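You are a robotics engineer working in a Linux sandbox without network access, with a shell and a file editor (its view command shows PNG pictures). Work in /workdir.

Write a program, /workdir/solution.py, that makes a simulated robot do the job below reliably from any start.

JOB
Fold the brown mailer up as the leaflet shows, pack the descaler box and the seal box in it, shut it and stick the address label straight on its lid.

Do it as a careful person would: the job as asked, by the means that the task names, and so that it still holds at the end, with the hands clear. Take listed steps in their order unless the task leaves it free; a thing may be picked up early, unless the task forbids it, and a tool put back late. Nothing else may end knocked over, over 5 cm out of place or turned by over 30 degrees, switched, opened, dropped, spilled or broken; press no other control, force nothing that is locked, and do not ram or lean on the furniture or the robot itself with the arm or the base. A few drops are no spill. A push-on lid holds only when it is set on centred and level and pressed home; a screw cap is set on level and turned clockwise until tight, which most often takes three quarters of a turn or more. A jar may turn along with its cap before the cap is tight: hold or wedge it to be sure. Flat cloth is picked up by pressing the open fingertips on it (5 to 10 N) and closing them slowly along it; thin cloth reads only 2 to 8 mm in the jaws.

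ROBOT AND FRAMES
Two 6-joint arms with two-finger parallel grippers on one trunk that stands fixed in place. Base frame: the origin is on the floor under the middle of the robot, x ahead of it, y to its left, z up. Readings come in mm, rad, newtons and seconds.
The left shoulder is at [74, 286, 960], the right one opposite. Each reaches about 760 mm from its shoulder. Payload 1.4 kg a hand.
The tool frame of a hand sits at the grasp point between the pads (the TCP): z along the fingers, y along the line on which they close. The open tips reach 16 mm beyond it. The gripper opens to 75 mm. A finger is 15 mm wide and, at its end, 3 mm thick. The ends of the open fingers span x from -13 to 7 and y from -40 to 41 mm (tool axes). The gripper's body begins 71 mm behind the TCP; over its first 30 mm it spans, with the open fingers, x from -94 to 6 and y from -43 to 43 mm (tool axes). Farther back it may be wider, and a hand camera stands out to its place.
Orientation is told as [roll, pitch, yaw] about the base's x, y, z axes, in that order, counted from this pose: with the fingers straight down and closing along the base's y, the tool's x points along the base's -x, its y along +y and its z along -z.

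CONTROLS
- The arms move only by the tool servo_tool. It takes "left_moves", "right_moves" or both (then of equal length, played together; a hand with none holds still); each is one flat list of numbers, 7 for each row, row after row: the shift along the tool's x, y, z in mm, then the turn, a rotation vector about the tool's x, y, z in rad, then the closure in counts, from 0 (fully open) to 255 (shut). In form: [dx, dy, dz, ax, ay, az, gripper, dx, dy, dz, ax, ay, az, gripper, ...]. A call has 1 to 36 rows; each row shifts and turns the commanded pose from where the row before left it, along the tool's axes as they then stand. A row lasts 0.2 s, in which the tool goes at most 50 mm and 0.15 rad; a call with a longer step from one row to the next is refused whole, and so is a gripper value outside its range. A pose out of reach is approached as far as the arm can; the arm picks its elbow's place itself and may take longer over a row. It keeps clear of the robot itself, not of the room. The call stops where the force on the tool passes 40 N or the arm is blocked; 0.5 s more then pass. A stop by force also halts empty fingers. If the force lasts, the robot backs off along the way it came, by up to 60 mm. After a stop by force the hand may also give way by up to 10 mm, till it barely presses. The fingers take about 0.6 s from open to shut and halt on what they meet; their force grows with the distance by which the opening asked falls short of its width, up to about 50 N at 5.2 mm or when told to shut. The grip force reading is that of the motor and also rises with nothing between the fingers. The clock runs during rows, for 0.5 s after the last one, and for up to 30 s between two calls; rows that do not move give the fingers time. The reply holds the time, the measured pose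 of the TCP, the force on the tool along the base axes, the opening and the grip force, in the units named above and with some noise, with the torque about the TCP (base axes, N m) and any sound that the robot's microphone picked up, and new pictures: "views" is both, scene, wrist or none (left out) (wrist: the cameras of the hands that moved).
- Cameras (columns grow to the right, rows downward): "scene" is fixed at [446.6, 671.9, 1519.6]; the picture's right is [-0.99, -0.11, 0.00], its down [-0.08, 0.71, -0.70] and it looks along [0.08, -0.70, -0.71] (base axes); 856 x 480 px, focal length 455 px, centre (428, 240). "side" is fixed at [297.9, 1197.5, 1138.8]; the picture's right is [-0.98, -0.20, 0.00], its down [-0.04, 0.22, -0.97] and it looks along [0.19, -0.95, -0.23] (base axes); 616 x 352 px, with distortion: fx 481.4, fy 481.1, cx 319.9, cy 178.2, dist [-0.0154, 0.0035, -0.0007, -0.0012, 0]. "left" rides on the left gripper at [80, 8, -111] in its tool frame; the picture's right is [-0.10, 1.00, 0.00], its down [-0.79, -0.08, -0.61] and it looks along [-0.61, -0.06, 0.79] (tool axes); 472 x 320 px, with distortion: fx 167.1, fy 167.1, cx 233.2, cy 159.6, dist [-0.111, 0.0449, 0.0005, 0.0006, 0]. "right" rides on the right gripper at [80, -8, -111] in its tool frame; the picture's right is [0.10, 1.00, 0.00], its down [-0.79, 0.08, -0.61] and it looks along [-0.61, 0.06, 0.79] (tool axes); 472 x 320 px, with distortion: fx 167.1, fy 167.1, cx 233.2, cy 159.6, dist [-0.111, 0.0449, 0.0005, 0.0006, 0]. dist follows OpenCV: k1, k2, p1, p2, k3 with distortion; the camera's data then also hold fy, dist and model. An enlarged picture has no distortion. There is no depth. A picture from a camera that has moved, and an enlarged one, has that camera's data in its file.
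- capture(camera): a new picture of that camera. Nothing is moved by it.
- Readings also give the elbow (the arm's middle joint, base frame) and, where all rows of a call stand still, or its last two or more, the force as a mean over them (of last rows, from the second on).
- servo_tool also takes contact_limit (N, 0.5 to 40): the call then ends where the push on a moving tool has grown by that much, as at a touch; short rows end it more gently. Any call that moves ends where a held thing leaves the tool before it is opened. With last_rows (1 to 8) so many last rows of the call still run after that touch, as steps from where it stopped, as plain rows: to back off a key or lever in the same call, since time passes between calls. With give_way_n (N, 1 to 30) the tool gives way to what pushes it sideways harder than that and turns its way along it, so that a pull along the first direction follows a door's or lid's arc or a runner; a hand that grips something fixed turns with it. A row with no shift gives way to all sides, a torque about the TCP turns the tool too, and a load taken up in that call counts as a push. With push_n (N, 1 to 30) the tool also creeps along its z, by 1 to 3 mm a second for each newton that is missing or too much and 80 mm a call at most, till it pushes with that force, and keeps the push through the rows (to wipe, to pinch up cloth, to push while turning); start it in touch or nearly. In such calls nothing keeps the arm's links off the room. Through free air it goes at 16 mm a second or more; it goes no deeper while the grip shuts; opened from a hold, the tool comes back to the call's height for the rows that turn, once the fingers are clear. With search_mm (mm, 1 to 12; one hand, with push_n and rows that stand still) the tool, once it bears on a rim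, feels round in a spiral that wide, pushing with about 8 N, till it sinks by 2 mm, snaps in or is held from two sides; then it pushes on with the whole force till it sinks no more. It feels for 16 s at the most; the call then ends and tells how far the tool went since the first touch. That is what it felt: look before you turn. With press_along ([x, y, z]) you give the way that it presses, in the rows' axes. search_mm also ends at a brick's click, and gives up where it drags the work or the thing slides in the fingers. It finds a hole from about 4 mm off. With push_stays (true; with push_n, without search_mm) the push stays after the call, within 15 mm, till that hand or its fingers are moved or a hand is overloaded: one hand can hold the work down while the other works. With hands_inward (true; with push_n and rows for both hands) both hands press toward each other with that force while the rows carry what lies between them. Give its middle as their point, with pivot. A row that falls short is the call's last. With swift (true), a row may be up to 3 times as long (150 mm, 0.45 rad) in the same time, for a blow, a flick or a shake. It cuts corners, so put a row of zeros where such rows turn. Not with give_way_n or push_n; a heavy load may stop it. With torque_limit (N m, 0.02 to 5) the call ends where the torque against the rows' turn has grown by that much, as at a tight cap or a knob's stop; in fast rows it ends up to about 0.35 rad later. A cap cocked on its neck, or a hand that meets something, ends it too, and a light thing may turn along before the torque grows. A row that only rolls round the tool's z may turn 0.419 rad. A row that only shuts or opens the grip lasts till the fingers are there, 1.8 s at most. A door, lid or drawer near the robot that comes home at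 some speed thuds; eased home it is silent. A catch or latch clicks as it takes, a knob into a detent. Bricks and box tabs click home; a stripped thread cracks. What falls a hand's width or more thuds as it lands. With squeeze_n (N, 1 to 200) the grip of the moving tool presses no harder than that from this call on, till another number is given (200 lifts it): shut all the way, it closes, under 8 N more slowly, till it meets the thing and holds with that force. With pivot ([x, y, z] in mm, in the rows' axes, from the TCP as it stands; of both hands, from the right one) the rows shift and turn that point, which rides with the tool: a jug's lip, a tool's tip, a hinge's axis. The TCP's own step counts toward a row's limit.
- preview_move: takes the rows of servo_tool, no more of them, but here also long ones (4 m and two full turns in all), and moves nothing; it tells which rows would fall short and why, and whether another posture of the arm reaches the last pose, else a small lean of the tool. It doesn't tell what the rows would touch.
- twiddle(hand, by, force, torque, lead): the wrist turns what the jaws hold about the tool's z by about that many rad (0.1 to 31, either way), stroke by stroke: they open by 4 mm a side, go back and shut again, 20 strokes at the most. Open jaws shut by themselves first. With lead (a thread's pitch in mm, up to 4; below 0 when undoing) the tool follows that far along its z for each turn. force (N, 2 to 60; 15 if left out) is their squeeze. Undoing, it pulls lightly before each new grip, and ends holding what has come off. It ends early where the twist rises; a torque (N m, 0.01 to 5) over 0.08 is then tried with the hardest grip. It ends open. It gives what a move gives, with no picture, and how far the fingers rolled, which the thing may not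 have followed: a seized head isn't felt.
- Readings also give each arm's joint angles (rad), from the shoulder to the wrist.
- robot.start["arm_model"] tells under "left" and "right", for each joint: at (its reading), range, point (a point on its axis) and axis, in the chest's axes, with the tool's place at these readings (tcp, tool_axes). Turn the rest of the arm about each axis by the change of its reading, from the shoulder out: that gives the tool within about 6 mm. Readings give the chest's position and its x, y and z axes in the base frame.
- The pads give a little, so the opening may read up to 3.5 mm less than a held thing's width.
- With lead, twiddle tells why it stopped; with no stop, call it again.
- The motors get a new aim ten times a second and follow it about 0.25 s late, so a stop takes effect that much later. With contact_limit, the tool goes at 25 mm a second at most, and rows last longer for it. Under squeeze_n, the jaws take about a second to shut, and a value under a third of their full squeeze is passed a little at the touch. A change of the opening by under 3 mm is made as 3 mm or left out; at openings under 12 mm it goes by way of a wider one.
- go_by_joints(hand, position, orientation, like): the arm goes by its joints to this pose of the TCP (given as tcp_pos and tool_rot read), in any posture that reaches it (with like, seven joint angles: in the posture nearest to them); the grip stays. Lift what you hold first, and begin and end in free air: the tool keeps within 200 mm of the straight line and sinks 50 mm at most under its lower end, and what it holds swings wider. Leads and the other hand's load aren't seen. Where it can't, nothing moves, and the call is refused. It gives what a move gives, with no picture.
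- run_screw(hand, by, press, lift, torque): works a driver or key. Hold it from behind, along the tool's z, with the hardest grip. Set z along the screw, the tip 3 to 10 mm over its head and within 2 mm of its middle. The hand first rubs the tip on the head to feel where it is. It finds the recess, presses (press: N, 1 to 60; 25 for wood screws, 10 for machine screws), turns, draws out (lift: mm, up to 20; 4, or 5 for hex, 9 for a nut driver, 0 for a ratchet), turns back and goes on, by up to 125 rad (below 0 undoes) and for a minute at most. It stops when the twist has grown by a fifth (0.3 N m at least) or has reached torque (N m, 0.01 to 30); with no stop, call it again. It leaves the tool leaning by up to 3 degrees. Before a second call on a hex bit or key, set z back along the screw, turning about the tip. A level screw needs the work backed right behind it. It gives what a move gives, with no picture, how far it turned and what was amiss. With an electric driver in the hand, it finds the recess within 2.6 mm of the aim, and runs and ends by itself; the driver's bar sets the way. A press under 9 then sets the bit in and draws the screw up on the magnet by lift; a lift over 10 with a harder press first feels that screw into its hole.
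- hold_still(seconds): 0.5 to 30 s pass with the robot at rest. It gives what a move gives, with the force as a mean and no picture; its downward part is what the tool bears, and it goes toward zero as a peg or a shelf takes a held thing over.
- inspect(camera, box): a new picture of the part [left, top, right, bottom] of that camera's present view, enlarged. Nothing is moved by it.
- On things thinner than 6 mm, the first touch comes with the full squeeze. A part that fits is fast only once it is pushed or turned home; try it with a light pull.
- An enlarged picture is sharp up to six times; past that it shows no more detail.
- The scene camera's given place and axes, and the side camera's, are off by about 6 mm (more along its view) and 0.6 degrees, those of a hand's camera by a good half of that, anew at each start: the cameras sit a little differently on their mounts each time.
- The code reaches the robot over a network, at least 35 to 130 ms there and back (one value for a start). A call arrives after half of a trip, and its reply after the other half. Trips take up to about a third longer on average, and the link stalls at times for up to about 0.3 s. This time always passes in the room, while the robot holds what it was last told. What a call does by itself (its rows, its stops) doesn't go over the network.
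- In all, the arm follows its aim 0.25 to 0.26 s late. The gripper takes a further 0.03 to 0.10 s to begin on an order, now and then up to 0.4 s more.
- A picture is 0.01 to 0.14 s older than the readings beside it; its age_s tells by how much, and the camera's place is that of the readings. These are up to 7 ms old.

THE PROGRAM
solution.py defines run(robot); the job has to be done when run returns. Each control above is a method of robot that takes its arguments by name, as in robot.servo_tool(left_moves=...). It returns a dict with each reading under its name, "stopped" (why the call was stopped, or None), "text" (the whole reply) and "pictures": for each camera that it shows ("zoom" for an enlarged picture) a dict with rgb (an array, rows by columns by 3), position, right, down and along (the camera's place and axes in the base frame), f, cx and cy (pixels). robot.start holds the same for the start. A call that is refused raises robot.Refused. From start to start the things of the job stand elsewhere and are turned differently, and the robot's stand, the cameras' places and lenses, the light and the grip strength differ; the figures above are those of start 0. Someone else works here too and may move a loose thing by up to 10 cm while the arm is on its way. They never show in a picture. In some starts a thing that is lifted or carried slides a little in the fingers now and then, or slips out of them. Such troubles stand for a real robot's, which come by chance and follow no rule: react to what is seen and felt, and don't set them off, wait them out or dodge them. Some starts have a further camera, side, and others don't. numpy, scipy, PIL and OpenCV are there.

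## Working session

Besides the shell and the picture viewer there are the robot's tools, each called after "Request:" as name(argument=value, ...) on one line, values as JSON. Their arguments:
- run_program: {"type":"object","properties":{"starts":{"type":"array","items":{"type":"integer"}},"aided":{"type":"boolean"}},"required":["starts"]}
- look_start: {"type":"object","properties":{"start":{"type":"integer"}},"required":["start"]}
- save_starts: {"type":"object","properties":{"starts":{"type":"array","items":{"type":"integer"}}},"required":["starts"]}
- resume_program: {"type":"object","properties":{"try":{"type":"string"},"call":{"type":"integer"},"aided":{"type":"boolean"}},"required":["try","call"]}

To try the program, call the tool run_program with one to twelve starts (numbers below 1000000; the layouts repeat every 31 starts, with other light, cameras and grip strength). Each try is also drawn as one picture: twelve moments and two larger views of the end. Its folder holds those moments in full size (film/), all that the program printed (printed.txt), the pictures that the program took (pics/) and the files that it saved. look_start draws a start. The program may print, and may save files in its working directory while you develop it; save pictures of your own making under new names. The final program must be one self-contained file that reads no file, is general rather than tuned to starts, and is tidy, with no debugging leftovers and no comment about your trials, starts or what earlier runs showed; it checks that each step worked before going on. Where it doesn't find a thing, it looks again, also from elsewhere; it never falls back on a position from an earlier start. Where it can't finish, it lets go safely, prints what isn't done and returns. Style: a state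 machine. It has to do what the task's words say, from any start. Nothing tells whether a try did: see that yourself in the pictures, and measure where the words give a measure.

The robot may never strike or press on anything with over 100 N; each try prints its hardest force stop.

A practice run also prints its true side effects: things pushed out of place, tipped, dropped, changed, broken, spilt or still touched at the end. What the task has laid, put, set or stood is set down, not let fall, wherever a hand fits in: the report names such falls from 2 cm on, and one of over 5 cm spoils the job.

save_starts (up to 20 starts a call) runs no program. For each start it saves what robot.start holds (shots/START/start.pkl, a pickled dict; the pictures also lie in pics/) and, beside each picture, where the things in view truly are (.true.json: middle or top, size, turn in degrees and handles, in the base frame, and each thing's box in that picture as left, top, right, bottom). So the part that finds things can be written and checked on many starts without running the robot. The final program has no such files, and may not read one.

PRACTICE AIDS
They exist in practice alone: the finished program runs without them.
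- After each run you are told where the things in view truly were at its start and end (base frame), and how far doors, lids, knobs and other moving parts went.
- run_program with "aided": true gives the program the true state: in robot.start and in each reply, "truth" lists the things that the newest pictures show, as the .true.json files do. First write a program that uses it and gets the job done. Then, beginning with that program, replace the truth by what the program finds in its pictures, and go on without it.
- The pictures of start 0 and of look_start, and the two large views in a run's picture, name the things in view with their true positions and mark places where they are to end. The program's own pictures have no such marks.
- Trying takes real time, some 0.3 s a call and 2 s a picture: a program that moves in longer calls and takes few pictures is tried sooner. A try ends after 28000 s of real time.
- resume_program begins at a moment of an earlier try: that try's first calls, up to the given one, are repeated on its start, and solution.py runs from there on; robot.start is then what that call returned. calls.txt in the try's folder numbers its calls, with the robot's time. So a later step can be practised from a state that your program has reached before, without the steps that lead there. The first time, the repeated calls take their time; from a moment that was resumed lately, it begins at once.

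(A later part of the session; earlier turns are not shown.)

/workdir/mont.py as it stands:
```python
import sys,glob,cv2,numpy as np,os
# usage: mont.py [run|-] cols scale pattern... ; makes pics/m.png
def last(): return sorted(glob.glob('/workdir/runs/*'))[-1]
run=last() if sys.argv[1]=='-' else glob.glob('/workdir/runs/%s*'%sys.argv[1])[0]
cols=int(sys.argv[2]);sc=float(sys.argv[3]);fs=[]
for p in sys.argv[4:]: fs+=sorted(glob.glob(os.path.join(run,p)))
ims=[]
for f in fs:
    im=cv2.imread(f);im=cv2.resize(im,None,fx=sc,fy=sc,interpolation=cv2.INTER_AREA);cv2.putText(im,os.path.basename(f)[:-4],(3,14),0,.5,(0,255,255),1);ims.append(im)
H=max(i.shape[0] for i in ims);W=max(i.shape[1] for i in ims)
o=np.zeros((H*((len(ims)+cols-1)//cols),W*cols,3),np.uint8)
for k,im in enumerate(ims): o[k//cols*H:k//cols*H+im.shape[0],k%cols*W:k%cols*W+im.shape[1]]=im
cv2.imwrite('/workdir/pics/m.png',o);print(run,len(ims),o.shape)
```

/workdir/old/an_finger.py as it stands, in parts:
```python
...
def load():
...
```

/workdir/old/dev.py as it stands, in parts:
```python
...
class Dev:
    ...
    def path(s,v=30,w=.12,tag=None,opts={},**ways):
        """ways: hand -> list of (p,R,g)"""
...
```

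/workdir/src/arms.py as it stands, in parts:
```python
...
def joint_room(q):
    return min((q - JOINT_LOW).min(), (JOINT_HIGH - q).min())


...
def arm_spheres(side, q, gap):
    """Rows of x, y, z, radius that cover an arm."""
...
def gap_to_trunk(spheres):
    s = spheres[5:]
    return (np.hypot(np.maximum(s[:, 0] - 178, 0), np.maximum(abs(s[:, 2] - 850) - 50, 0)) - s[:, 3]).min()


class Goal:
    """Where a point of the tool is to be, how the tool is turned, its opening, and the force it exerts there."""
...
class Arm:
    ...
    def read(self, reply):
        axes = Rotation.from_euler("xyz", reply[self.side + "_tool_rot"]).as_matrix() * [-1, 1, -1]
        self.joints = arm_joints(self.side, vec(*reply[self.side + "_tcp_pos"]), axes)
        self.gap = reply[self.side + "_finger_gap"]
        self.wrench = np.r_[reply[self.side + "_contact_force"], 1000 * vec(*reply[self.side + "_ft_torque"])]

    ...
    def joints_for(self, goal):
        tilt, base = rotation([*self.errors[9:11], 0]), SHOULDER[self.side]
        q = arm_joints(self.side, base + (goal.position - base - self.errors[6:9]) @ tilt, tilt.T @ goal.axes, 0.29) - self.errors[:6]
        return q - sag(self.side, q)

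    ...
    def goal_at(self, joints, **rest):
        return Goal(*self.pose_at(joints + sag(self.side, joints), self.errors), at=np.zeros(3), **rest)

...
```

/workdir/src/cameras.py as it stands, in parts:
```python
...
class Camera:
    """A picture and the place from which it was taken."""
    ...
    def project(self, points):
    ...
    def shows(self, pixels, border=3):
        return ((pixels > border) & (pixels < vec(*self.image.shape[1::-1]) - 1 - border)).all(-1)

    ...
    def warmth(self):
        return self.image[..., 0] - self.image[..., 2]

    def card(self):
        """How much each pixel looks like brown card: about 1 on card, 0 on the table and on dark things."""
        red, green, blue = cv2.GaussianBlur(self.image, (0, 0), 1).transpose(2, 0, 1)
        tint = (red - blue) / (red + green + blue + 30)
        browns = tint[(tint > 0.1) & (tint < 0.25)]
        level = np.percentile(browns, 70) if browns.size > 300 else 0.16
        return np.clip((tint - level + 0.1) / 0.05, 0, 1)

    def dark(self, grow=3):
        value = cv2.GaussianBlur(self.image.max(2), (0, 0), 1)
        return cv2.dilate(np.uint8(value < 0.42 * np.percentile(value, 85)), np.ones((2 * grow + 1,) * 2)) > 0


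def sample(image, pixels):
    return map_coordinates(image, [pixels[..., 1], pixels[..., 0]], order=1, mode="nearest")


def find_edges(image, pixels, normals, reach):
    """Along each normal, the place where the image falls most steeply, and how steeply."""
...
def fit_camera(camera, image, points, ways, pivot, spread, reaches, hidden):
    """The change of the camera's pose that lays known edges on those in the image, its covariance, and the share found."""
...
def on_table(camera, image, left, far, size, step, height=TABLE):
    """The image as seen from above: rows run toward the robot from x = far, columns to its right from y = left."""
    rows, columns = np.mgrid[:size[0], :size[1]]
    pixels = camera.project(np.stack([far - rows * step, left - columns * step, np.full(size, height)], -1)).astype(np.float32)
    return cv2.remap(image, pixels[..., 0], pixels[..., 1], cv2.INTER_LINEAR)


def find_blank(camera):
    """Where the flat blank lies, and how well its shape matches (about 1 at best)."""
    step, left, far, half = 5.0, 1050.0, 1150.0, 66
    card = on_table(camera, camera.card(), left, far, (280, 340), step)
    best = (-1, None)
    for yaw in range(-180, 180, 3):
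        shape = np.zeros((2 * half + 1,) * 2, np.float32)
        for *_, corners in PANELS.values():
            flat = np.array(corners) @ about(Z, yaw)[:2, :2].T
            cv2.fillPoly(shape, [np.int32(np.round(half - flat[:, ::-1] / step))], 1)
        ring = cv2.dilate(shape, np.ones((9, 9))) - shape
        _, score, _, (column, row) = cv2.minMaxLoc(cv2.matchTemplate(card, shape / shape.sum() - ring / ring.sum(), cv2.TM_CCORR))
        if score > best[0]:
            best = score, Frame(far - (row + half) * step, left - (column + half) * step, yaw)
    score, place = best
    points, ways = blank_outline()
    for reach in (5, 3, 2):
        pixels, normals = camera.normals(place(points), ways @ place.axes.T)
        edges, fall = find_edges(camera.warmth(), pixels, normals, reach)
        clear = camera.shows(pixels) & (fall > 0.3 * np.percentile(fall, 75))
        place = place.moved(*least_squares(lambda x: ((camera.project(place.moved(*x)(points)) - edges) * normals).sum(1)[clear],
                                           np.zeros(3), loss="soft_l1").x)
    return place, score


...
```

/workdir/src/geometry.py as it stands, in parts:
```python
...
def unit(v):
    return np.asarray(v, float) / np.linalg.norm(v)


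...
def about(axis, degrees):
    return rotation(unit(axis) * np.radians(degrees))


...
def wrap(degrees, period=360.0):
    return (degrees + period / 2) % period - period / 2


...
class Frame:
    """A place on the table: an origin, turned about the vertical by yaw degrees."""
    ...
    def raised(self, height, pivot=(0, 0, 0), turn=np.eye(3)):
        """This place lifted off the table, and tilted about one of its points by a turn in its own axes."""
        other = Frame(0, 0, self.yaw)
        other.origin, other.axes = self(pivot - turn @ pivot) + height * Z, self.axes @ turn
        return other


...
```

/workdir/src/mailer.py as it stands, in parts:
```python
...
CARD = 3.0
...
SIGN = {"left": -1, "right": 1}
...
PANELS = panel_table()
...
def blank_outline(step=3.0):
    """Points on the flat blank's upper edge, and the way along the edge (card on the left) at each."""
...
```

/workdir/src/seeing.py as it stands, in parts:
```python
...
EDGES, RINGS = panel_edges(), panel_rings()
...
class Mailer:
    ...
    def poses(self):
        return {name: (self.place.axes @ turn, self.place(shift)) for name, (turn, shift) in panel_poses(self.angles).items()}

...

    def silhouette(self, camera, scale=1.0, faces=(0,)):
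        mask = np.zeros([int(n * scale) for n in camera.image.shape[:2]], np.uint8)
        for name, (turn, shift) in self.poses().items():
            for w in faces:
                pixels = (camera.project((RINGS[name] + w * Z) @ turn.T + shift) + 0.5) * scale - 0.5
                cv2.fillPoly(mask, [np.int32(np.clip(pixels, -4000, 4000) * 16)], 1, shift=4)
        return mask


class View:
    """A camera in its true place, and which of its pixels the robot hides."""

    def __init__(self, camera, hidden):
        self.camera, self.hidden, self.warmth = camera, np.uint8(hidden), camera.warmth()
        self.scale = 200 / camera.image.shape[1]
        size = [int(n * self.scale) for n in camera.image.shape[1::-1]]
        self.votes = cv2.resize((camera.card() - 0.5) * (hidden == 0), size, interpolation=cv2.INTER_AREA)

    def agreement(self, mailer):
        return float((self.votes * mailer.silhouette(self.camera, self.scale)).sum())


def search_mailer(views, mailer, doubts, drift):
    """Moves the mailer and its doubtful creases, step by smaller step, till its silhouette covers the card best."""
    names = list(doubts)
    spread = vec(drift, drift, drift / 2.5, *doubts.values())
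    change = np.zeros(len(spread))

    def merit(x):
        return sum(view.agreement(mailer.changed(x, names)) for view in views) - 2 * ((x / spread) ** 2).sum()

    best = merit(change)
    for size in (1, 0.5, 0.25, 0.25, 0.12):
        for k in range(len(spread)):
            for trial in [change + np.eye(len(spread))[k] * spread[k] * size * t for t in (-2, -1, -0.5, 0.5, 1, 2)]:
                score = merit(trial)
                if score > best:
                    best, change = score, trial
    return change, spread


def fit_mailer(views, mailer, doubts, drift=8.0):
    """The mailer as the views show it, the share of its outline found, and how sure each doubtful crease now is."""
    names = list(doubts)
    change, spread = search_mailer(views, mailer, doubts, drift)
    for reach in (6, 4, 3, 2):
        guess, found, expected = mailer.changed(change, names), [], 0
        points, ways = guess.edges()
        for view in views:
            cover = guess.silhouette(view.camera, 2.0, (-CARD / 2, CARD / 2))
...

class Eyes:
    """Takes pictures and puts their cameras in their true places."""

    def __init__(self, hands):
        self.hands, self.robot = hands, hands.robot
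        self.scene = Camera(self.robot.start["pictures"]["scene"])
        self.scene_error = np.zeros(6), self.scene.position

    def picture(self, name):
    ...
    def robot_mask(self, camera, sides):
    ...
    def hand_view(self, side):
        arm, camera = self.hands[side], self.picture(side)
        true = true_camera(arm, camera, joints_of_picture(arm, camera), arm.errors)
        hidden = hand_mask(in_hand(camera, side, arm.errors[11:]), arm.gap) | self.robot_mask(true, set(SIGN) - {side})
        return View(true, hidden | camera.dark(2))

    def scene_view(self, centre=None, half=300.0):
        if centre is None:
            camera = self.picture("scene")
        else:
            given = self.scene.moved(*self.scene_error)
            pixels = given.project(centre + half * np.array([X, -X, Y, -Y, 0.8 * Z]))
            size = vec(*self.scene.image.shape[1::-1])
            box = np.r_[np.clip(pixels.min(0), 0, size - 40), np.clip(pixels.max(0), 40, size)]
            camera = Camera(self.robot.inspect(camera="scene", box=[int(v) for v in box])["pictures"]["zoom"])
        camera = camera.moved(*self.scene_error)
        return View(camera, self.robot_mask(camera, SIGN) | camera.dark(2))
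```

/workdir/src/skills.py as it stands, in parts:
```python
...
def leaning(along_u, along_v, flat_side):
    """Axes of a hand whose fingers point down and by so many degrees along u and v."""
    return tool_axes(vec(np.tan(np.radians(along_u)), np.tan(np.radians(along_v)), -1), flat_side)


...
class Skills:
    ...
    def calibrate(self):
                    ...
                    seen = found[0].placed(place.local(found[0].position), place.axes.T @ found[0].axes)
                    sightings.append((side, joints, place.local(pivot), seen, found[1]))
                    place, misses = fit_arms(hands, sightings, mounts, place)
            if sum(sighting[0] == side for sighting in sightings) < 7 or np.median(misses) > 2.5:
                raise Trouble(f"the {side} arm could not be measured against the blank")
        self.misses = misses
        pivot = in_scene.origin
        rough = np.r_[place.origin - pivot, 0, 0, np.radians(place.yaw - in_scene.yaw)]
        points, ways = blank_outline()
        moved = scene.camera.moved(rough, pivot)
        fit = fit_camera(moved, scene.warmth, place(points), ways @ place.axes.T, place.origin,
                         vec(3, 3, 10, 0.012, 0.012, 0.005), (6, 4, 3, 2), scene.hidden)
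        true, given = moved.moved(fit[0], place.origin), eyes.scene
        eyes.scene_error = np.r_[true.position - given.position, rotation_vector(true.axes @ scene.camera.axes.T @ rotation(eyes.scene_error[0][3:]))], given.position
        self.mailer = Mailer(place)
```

```bash
mkdir -p /tmp/s; cd /workdir; cat > /tmp/s/p1.py <<'EOF'
import sys,json,pickle; sys.path.insert(0,'/workdir/src')
from job import *
lay=json.load(open('/workdir/layouts.json'))
st=pickle.load(open('/workdir/shots/0/start.pkl','rb'));A={s:Arm(s,st) for s in SIGN}
def room(side,g):
    q=A[side].joints_for(g);d=np.linalg.norm(A[side].goal_at(q).position-g.position)
    if d>2: return -d/300
    return min(joint_room(q),q[4]-.15,np.pi-.15-q[4],gap_to_trunk(arm_spheres(side,q,60))/100)
for n in range(31):
    x,y,a=lay[str(n)]['label'];L=Frame(x,y,np.degrees(a),827);o='%2d'%n
    for nm,s in(('seal',-98.5),('desc',-183.5)):
        F=Frame(*L(0,s,0)[:2],L.yaw,760);o+=' | '+nm
        for side in('right','left'):
            ok=[]
            for lam in(-15,0,15,25,35,45,55):
                r=max(room(side,Goal(F(e*-sh,0,0),F.axes@about(Z,90-90*e)@about(X,ro)@leaning(lam,0,-X),60,np.zeros(3))) for e in(1,-1) for ro in(-8,0,8) for sh in (0,10))
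                if r>.1: ok.append(lam)
            o+=' %s%s'%(side[0],ok)
    print(o)
EOF
python3 /tmp/s/p1.py
```

```text
 0 | seal r[15, 25, 35, 45, 55] l[] | desc r[15, 25, 35, 45, 55] l[]
 1 | seal r[-15, 0, 15, 25, 35, 45, 55] l[] | desc r[-15, 0, 15, 25, 35, 45, 55] l[-15, 0, 15, 25, 35]
 2 | seal r[-15, 0, 15, 25, 35, 45, 55] l[25, 35, 45, 55] | desc r[-15, 0, 15, 25, 35, 45, 55] l[35, 45, 55]
 3 | seal r[-15, 0, 15, 25, 35, 45] l[55] | desc r[] l[]
 4 | seal r[-15, 0, 15, 25, 35, 45, 55] l[35, 45, 55] | desc r[-15, 0, 15, 25, 35, 45, 55] l[15, 25, 35, 45, 55]
 5 | seal r[] l[55] | desc r[] l[]
 6 | seal r[-15, 0, 15, 25, 35, 45, 55] l[] | desc r[-15, 0, 15, 25, 35, 45, 55] l[]
 7 | seal r[-15, 0, 15, 25, 35, 45, 55] l[] | desc r[-15, 0, 25, 35, 45, 55] l[]
 8 | seal r[25, 35, 45, 55] l[55] | desc r[35, 45, 55] l[45, 55]
 9 | seal r[15, 25, 35, 45, 55] l[] | desc r[0, 15, 25, 35, 45, 55] l[-15, 25, 35, 45, 55]
10 | seal r[-15, 0, 15, 25, 35, 45, 55] l[35, 45, 55] | desc r[-15, 0, 15, 25, 35, 45, 55] l[15, 25, 35, 45, 55]
11 | seal r[-15, 0, 15, 25, 35, 45, 55] l[45, 55] | desc r[-15, 0, 15, 25, 35, 45, 55] l[45, 55]
12 | seal r[35, 45, 55] l[] | desc r[-15, 0, 15, 25, 35, 45, 55] l[55]
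13 | seal r[-15, 0, 15, 25, 35, 45, 55] l[] | desc r[-15, 0, 15, 25, 35, 45] l[]
14 | seal r[-15, 0, 15, 25, 35, 45, 55] l[] | desc r[-15, 0, 15, 25, 35, 45, 55] l[]
15 | seal r[-15, 0, 15, 25, 35, 45] l[] | desc r[-15, 0, 15, 25, 35, 45, 55] l[35, 45, 55]
16 | seal r[-15, 0, 15, 25, 35, 45, 55] l[55] | desc r[-15, 0, 15, 25, 35, 45, 55] l[]
17 | seal r[-15, 0, 15, 25, 35, 45, 55] l[35, 45, 55] | desc r[-15, 0, 15, 25, 35, 45, 55] l[15, 25, 35, 45, 55]
18 | seal r[-15, 0, 15, 25, 35, 45, 55] l[] | desc r[-15, 0, 15, 25, 35, 45, 55] l[]
19 | seal r[0, 15, 25, 35, 45, 55] l[] | desc r[15, 25, 35, 45, 55] l[]
20 | seal r[-15, 0, 15, 25, 35, 45, 55] l[35, 45, 55] | desc r[-15, 0, 15, 25, 35, 45, 55] l[45, 55]
21 | seal r[25, 35, 45, 55] l[] | desc r[25, 35, 45, 55] l[]
22 | seal r[0, 15, 25, 35, 45, 55] l[55] | desc r[15, 25, 35, 45, 55] l[35, 45, 55]
23 | seal r[15, 25, 35, 45, 55] l[] | desc r[15, 25, 35, 45, 55] l[]
24 | seal r[-15, 0, 15, 25, 35, 45, 55] l[55] | desc r[-15, 0, 15, 25, 35, 45, 55] l[]
25 | seal r[-15, 0, 15, 25, 35, 45, 55] l[35, 45, 55] | desc r[-15, 0, 15, 25, 35, 45, 55] l[]
26 | seal r[-15, 0, 15, 25, 35, 45, 55] l[15, 25, 35, 45, 55] | desc r[-15, 0] l[]
27 | seal r[-15, 0, 15, 25, 35, 45, 55] l[15, 25, 35, 45, 55] | desc r[-15, 0, 45, 55] l[]
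28 | seal r[15, 25, 35, 45, 55] l[55] | desc r[25, 35, 45, 55] l[35, 45, 55]
29 | seal r[-15, 0, 15, 25, 35, 45, 55] l[55] | desc r[-15, 0, 15, 25, 35, 45, 55] l[]
30 | seal r[-15, 0, 15, 25, 35, 45, 55] l[35, 45, 55] | desc r[-15, 0, 15, 25, 35, 45, 55] l[35, 45, 55]
```

```bash
cd /workdir; python3 mont.py 081 3 1 'pics/72[2-8]*.png'
```

```text
/workdir/runs/081_start0 5 (960, 2568, 3)
```

View /workdir/pics/m.png

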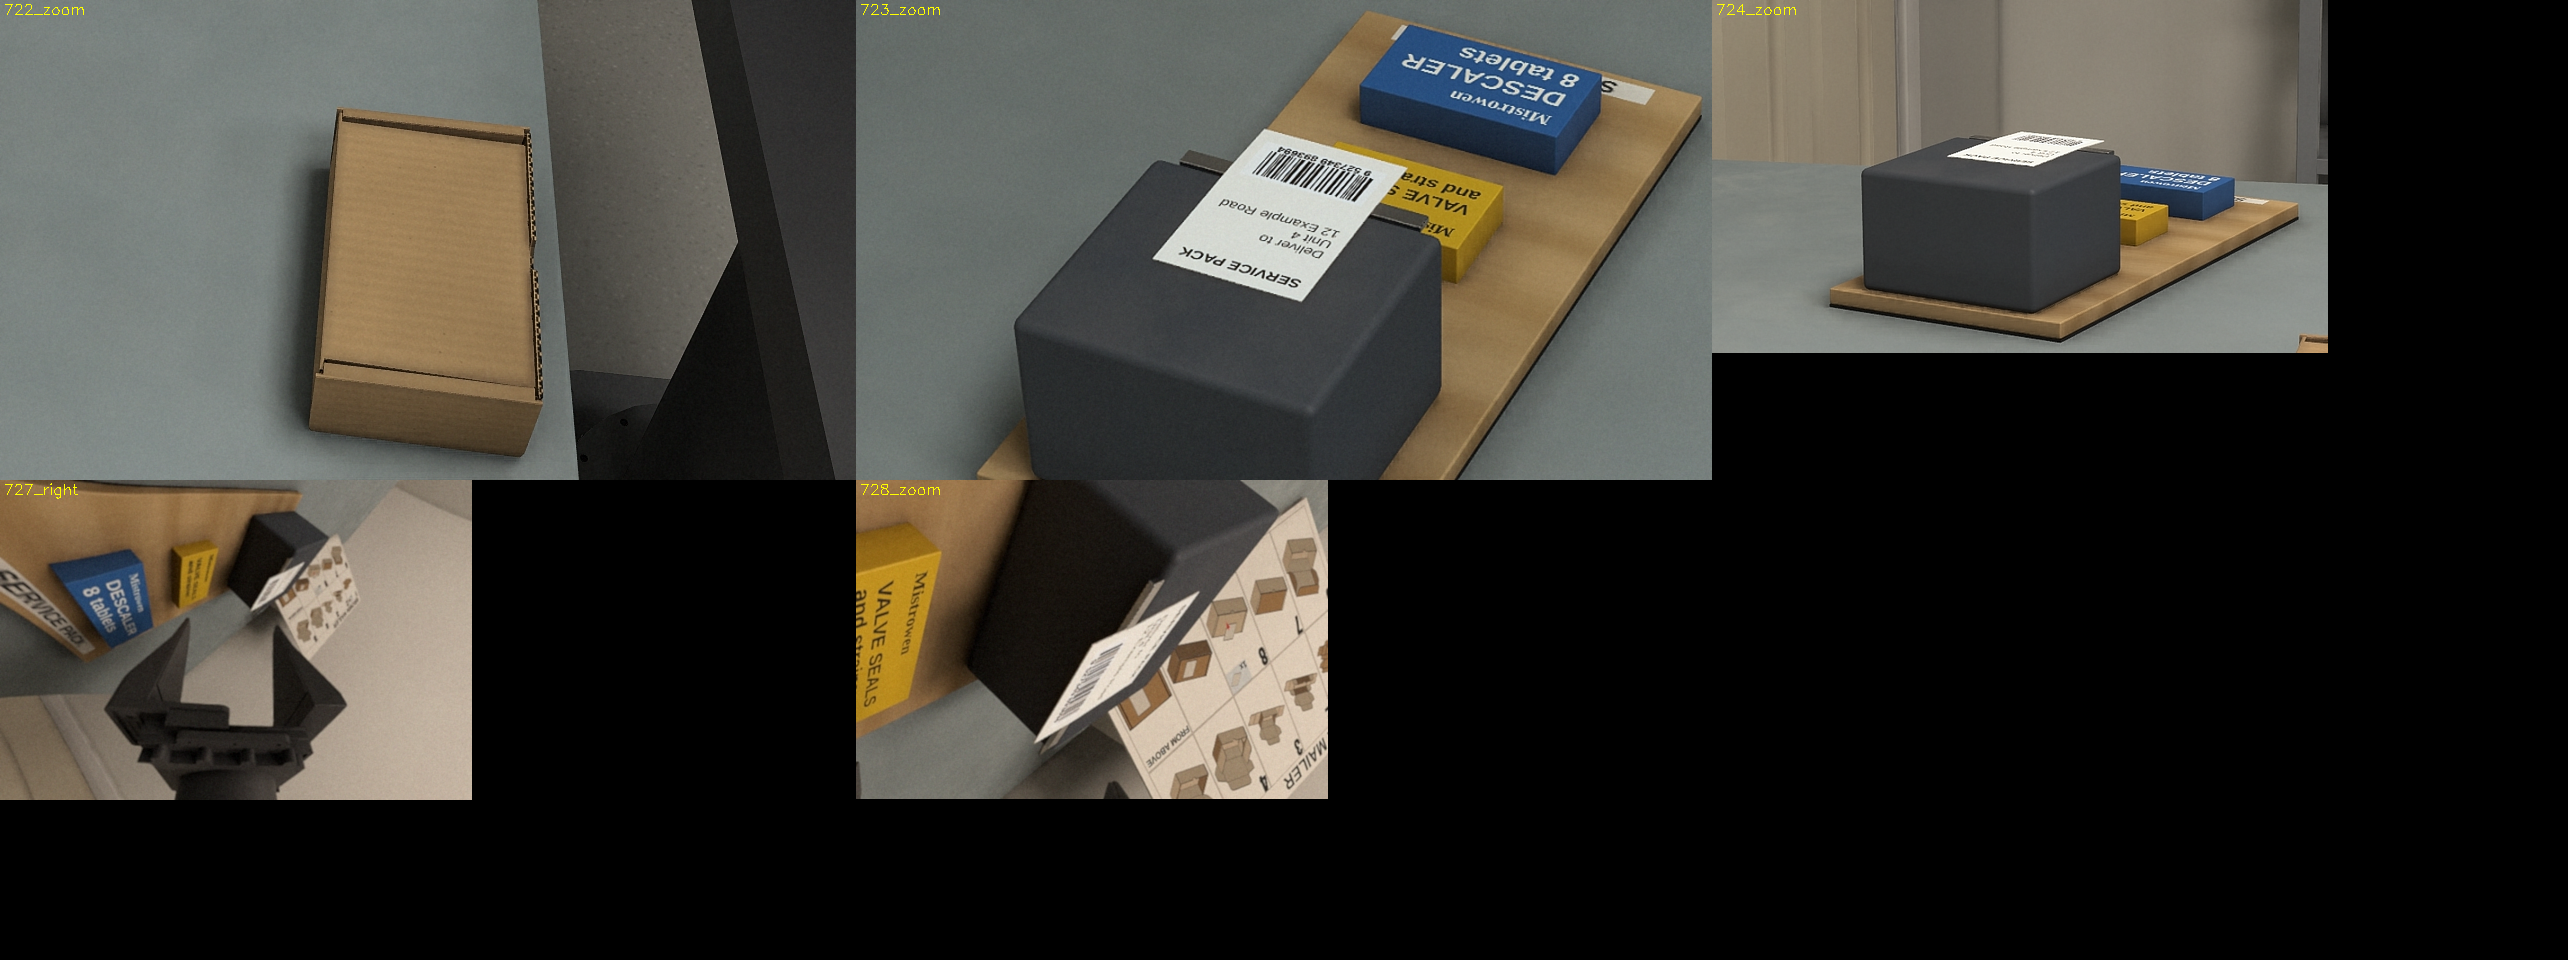

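```bash
cd /workdir; cp -r src old/src_084; python3 - <<'EOF'
import pickle,json,glob,numpy as np,sys
sys.path.insert(0,'src')
from seeing import *
np.set_printoptions(precision=2,suppress=True,linewidth=200)
lay=json.load(open('layouts.json'))
for n in range(0,40):
    st=pickle.load(open(f'shots/{n}/start.pkl','rb'));x,y,a=lay[str(n%31)]['label'];L=Frame(x,y,np.degrees(a),827);o='%2d'%n
    for cam in('scene',):
        c=Camera(st['pictures'][cam]);g=np.mgrid[-1:1:9j,-1:1:9j].reshape(2,-1).T
        def col(s,z,hx,hy,x0=0):
            P=L(np.c_[x0+g[:,0]*hx,s+g[:,1]*hy,np.full(len(g),z-827)]);px=c.project(P)
            return np.array([np.median(sample(c.image[...,k],px)) for k in range(3)]) if c.shows(px).all() else np.zeros(3)
        o+=' lab%s feed%s seal%s desc%s board%s'%tuple(col(*a).astype(int) for a in((5,827,20,20),(70,827,40,15),(-98.5,770,30,15),(-183.5,772,35,18),(-140,752,5,60,65)))
    if n%2==0: print(o)
EOF
```

```text
 0 lab[211 214 207] feed[60 63 64] seal[160 143  72] desc[ 79 100 125] board[147 125  90]
 2 lab[41 38 35] feed[49 46 42] seal[155 123  33] desc[ 77  96 123] board[144 119  74]
 4 lab[221 209 193] feed[64 65 64] seal[185 147  46] desc[114 124 141] board[139 108  70]
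 6 lab[207 203 191] feed[64 66 68] seal[162 133  49] desc[ 71  93 139] board[159 131  92]
 8 lab[234 226 220] feed[67 69 73] seal[182 148  44] desc[ 89 115 152] board[159 129  92]
10 lab[217 210 193] feed[59 61 60] seal[175 142  40] desc[ 91 106 133] board[213 208 196]
12 lab[203 203 194] feed[54 57 60] seal[149 124  39] desc[ 75  95 111] board[107 107  99]
14 lab[198 196 184] feed[54 56 58] seal[132 106  29] desc[ 59  82 111] board[132 107  75]
16 lab[26 25 23] feed[35 35 32] seal[142 115  36] desc[ 57  80 110] board[104  83  56]
18 lab[237 228 217] feed[82 82 82] seal[158 124  40] desc[ 82  95 119] board[142 114  79]
20 lab[39 41 40] feed[43 48 51] seal[37 39 34] desc[ 69  92 118] board[40 41 40]
22 lab[254 245 215] feed[81 77 70] seal[224 169  48] desc[ 73  98 130] board[180 136  85]
24 lab[41 40 38] feed[62 61 61] seal[161 131  41] desc[ 64  81 107] board[138 111  77]
26 lab[185 186 173] feed[90 90 85] seal[162 133  56] desc[107 111 142] board[118  98  79]
28 lab[129 124 123] feed[54 52 50] seal[171 135  44] desc[ 92 115 150] board[103  86  70]
30 lab[224 210 185] feed[59 59 55] seal[227 214 194] desc[219 207 188] board[223 211 192]
32 lab[202 197 183] feed[58 60 59] seal[118  94  40] desc[73 82 96] board[96 99 90]
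34 lab[194 195 196] feed[59 65 71] seal[134 109  42] desc[ 58  79 127] board[140 118  87]
36 lab[254 254 253] feed[97 95 93] seal[244 190  56] desc[108 125 173] board[212 162 107]
38 lab[210 206 200] feed[56 59 63] seal[151 121  47] desc[ 78  91 116] board[130 104  76]
```

```bash
cd /workdir; python3 - <<'EOF'
import re
p='src/cameras.py';s=open(p).read()
old=s[s.index('def find_blank(camera):'):s.index('    points, ways = blank_outline()\n    for reach in (5, 3, 2):')]
new='''def match_shape(camera, votes, shape, surround, height, region, step, yaws):
    """How well and where, on a level, polygons best cover the votes for them while their surround covers those against.
    The surround is a polygon, or a ring of that width; the region is the least and the greatest x and y."""
    half = int((np.linalg.norm(np.vstack(shape), axis=1).max() + np.linalg.norm(np.atleast_2d(surround), axis=1).max()) / step)
    (near, right), (far, left) = np.array(region) + vec(-1, 1)[:, None] * half * step
    level = on_table(camera, votes, left, far, (int((far - near) / step), int((left - right) / step)), step, height)

    def drawn(polygons, yaw):
        canvas = np.zeros((2 * half + 1,) * 2, np.float32)
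        for corners in polygons:
            cv2.fillPoly(canvas, [np.int32(np.round(half - (np.array(corners) @ about(Z, yaw)[:2, :2].T)[:, ::-1] / step))], 1)
        return canvas

    best = (-1, None)
    for yaw in yaws:
        inside = drawn(shape, yaw)
        around = drawn([surround], yaw) if np.ndim(surround) else cv2.dilate(inside, np.ones((2 * int(surround / step) + 1,) * 2))
        around *= 1 - inside
        _, score, _, (column, row) = cv2.minMaxLoc(cv2.matchTemplate(level, inside / inside.sum() - around / around.sum(), cv2.TM_CCORR))
        if score > best[0]:
            best = score, Frame(far - (row + half) * step, left - (column + half) * step, yaw, height)
    return best


def find_blank(camera):
    """Where the flat blank lies, and how well its shape matches (about 1 at best)."""
    score, place = match_shape(camera, camera.card(), [corners for *_, corners in PANELS.values()], 20, TABLE,
                               ((100, -300), (800, 700)), 5.0, range(-180, 180, 3))
'''
s=s.replace(old,new)
s=s.replace('''    def dark(self, grow=3):''','''    def filled(self, image):
        """An image of this camera with its fine dark print closed over."""
        return cv2.morphologyEx(image, cv2.MORPH_CLOSE, np.ones((5, 5)))

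    def blue(self):
        red, green, blue = self.image.transpose(2, 0, 1)
        return self.filled((blue - (red + green) / 2) / (red + green + blue + 30)) / 0.22

    def yellow(self):
        red, green, blue = self.image.transpose(2, 0, 1)
        return (self.filled((np.minimum(red, green) - blue) / (red + green + blue + 30)) - 0.1) / 0.16

    def white(self):
        least = self.filled(self.image.min(2))
        return (least / np.percentile(least, 99.8) - 0.4) / 0.5

    def dark(self, grow=3):''')
open(p,'w').write(s)

p='src/seeing.py';s=open(p).read()
s=s.replace('''    def silhouette(self, camera, scale=1.0, faces=(0,)):
        mask = np.zeros([int(n * scale) for n in camera.image.shape[:2]], np.uint8)
        for name, (turn, shift) in self.poses().items():
            for w in faces:
                pixels = (camera.project((RINGS[name] + w * Z) @ turn.T + shift) + 0.5) * scale - 0.5
                cv2.fillPoly(mask, [np.int32(np.clip(pixels, -4000, 4000) * 16)], 1, shift=4)
        return mask
''','''    def faces(self, finely=False):
        return [(RINGS[name] + w * Z) @ turn.T + shift for name, (turn, shift) in self.poses().items()
                for w in ((-CARD / 2, CARD / 2) if finely else (0,))]

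    def looks(self, view):
        """How much each pixel looks like this thing, the image in which its edges show, and the pixels that tell nothing."""
        return view.camera.card(), view.camera.warmth(), view.hidden | view.camera.dark(2)


class Block:
    """A carton or the label: its size, its colour, and where the middle of its top lies."""

    def __init__(self, name, size, colour, place=None):
        self.name, self.size, self.colour, self.place = name, vec(*size), colour, place
        self.outline = np.array([(1, 1), (-1, 1), (-1, -1), (1, -1)]) * self.size[:2] / 2

    def at(self, place):
        return Block(self.name, self.size, self.colour, place)

    def changed(self, change, names):
        return self.at(self.place.moved(*change[:3]).raised(change[3:].sum()))

    def lines(self, count):
        top, share = np.c_[self.outline, np.zeros(4)], np.linspace(0, 1, count, endpoint=False)[:, None]
        bottom = top - self.size[2] * Z
        ends = [*zip(top, np.roll(top, -1, 0)), *zip(bottom, np.roll(bottom, -1, 0)), *zip(top, bottom)]
        return [self.place(a + (b - a) * share) for a, b in ends[:12 if self.size[2] else 4]]

    def edges(self):
        lines = [line[2:-1:1 if k < 8 else 3] for k, line in enumerate(self.lines(20))]
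        return np.vstack(lines), np.vstack([np.tile(unit(line[1] - line[0]), (len(line), 1)) for line in lines])

    def faces(self, finely=False):
        top = np.vstack(self.lines(4)[:4])
        return [top - depth * self.place.axes[:, 2] for depth in np.linspace(0, self.size[2], 1 + int(self.size[2] / 2))]

    def spheres(self):
        reach = self.size / 2 - min(9, self.size[2] / 2)
        grid = np.stack(np.meshgrid(*(np.linspace(-r, r, 1 + int(r / 5)) for r in reach)), -1).reshape(-1, 3)
        return np.c_[self.place(grid - self.size[2] / 2 * Z), np.full(len(grid), min(9, self.size[2] / 2))]

    def looks(self, view):
        tint = self.colour(view.camera)
        return np.clip(tint, 0, 1), tint, view.hidden

    def search(self, view, region, height, surround=12):
        """How well this thing matches at best in a view, and the thing in that place."""
        likeness, _, hidden = self.looks(view)
        yaws = range(-180, 180 if np.ndim(surround) else 0, 6)
        score, place = match_shape(view.camera, np.float32((likeness - 0.5) * (hidden == 0)), [self.outline], surround, height, region, 3.0, yaws)
        return score, self.at(place)


def silhouette(thing, camera, scale, finely=False):
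    mask = np.zeros([int(n * scale) for n in camera.image.shape[:2]], np.uint8)
    for face in thing.faces(finely):
        cv2.fillPoly(mask, [np.int32(np.clip((camera.project(face) + 0.5) * scale - 0.5, -4000, 4000) * 16)], 1, shift=4)
    return mask
''')
old=s[s.index('class View:'):s.index('class Eyes:')]
new='''class View:
    """A camera in its true place, and which of its pixels the robot hides."""

    def __init__(self, camera, hidden):
        self.camera, self.hidden = camera, np.uint8(hidden)


def cover_best(sights, thing, doubts, drift):
    """Moves a thing and what is doubtful of its shape, step by smaller step, till its silhouette covers its colour best."""
    names, ballots = list(doubts), []
    spread = vec(drift, drift, drift / 2.5, *doubts.values())
    change = np.zeros(len(spread))
    for camera, likeness, _, hidden in sights:
        scale = (200 if isinstance(thing, Mailer) else 470) / camera.image.shape[1]
        size = [int(n * scale) for n in camera.image.shape[1::-1]]
        ballots.append((camera, scale, cv2.resize((likeness - 0.5) * (hidden == 0), size, interpolation=cv2.INTER_AREA)))

    def merit(x):
        moved = thing.changed(x, names)
        return sum((votes * silhouette(moved, camera, scale)).sum() for camera, scale, votes in ballots) - 2 * ((x / spread) ** 2).sum()

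    best = merit(change)
    for size in (1, 0.5, 0.25, 0.25, 0.12):
        for k in range(len(spread)):
            for trial in [change + np.eye(len(spread))[k] * spread[k] * size * t for t in (-2, -1, -0.5, 0.5, 1, 2)]:
                score = merit(trial)
                if score > best:
                    best, change = score, trial
    return change, spread


def fit_thing(views, thing, doubts, drift=8.0):
    """The thing as the views show it, the share of its outline found, and how sure each doubtful measure now is."""
    names, sights = list(doubts), [(view.camera, *thing.looks(view)) for view in views]
    change, spread = cover_best(sights, thing, doubts, drift)
    for reach in (6, 4, 3, 2):
        guess, found, expected = thing.changed(change, names), [], 0
        points, ways = guess.edges()
        for camera, likeness, image, hidden in sights:
            cover = silhouette(guess, camera, 2.0, True)
            pixels, normals = camera.normals(points, ways)
            normals *= np.where(sample(cover, 2 * (pixels + 3 * normals) + 0.5) > 0, -1, 1)[:, None]
            covered = [sample(cover, 2 * (pixels + k * normals) + 0.5) > 0 for k in (-3, 0.9, 2, 4)]
            seen = covered[0] & ~np.any(covered[1:], 0) & camera.shows(pixels) & (sample(hidden, pixels) == 0)
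            if seen.sum() > 10:
                edges, fall = find_edges(image, pixels[seen], normals[seen], reach)
                clear = (fall > 0.2 * np.percentile(fall, 75)) & (sample(likeness, edges - 3 * normals[seen]) > 0.2)
                found.append((camera, np.flatnonzero(seen)[clear], edges[clear], normals[seen][clear]))
                expected += seen.sum()
        if not found:
            return thing, 0.0, doubts

        def misfit(x):
            points = thing.changed(x, names).edges()[0]
            return np.concatenate([((camera.project(points[used]) - edges) * normals).sum(1)
                                   for camera, used, edges, normals in found] + [x / spread])

        fit = least_squares(misfit, change, loss="cauchy", f_scale=max(0.7, reach / 4), x_scale=spread, ftol=1e-4)
        change = fit.x
    sure = 2 * np.sqrt(np.diag(np.linalg.pinv(fit.jac.T @ fit.jac)))[3:]
    return thing.changed(change, names), (abs(fit.fun[:-len(spread)]) < 1.5).sum() / expected, dict(zip(names, sure))


'''
s=s.replace(old,new)
s=s.replace('return View(true, hidden | camera.dark(2))','return View(true, hidden)').replace('return View(camera, self.robot_mask(camera, SIGN) | camera.dark(2))','return View(camera, self.robot_mask(camera, SIGN))')
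open(p,'w').write(s)
p='src/skills.py';s=open(p).read()
s=s.replace('fit_mailer(','fit_thing(')
s=s.replace('''        fit = fit_camera(moved, scene.warmth, place(points), ways @ place.axes.T, place.origin,
                         vec(3, 3, 10, 0.012, 0.012, 0.005), (6, 4, 3, 2), scene.hidden)''','''        fit = fit_camera(moved, moved.warmth(), place(points), ways @ place.axes.T, place.origin,
                         vec(3, 3, 10, 0.012, 0.012, 0.005), (6, 4, 3, 2), scene.hidden | moved.dark(2))''')
open(p,'w').write(s)
EOF
grep -n "silhouette\|fit_mailer\|\.warmth\b" src/*.py | grep -v "warmth()" ; cat > /tmp/s/fb.py <<'EOF'
import sys,json,pickle,time; sys.path.insert(0,'/workdir/src')
from job import *
tp=json.load(open('/workdir/truepose.json'))
for n in range(0,40,4):
    st=pickle.load(open(f'/workdir/shots/{n}/start.pkl','rb'));t=time.time();p,s=find_blank(Camera(st['pictures']['scene']));x,y,a=tp[n]
    print(n,(p.origin[:2]-[x,y]).round(),round(wrap(p.yaw-np.degrees(a)),1),round(s,2),round(time.time()-t,1))
EOF
python3 /tmp/s/fb.py
```

```text
src/seeing.py:126:def silhouette(thing, camera, scale, finely=False):
src/seeing.py:141:    """Moves a thing and what is doubtful of its shape, step by smaller step, till its silhouette covers its colour best."""
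src/seeing.py:152:        return sum((votes * silhouette(moved, camera, scale)).sum() for camera, scale, votes in ballots) - 2 * ((x / spread) ** 2).sum()
src/seeing.py:172:            cover = silhouette(guess, camera, 2.0, True)
0 [3. 7.] -0.3 0.94 0.2
4 [-10. -21.] 0.2 0.83 0.2
8 [ 0. -4.] 0.5 0.93 0.2
12 [-7.  6.] -0.3 0.94 0.2
16 [0. 1.] -0.2 0.94 0.2
20 [-7.  6.] -0.1 0.95 0.2
24 [ 4. -3.] -0.4 0.93 0.2
28 [-2.  2.] -0.1 0.96 0.2
32 [ 2. 14.] 0.3 0.93 0.2
36 [6. 5.] -0.2 0.92 0.2
```

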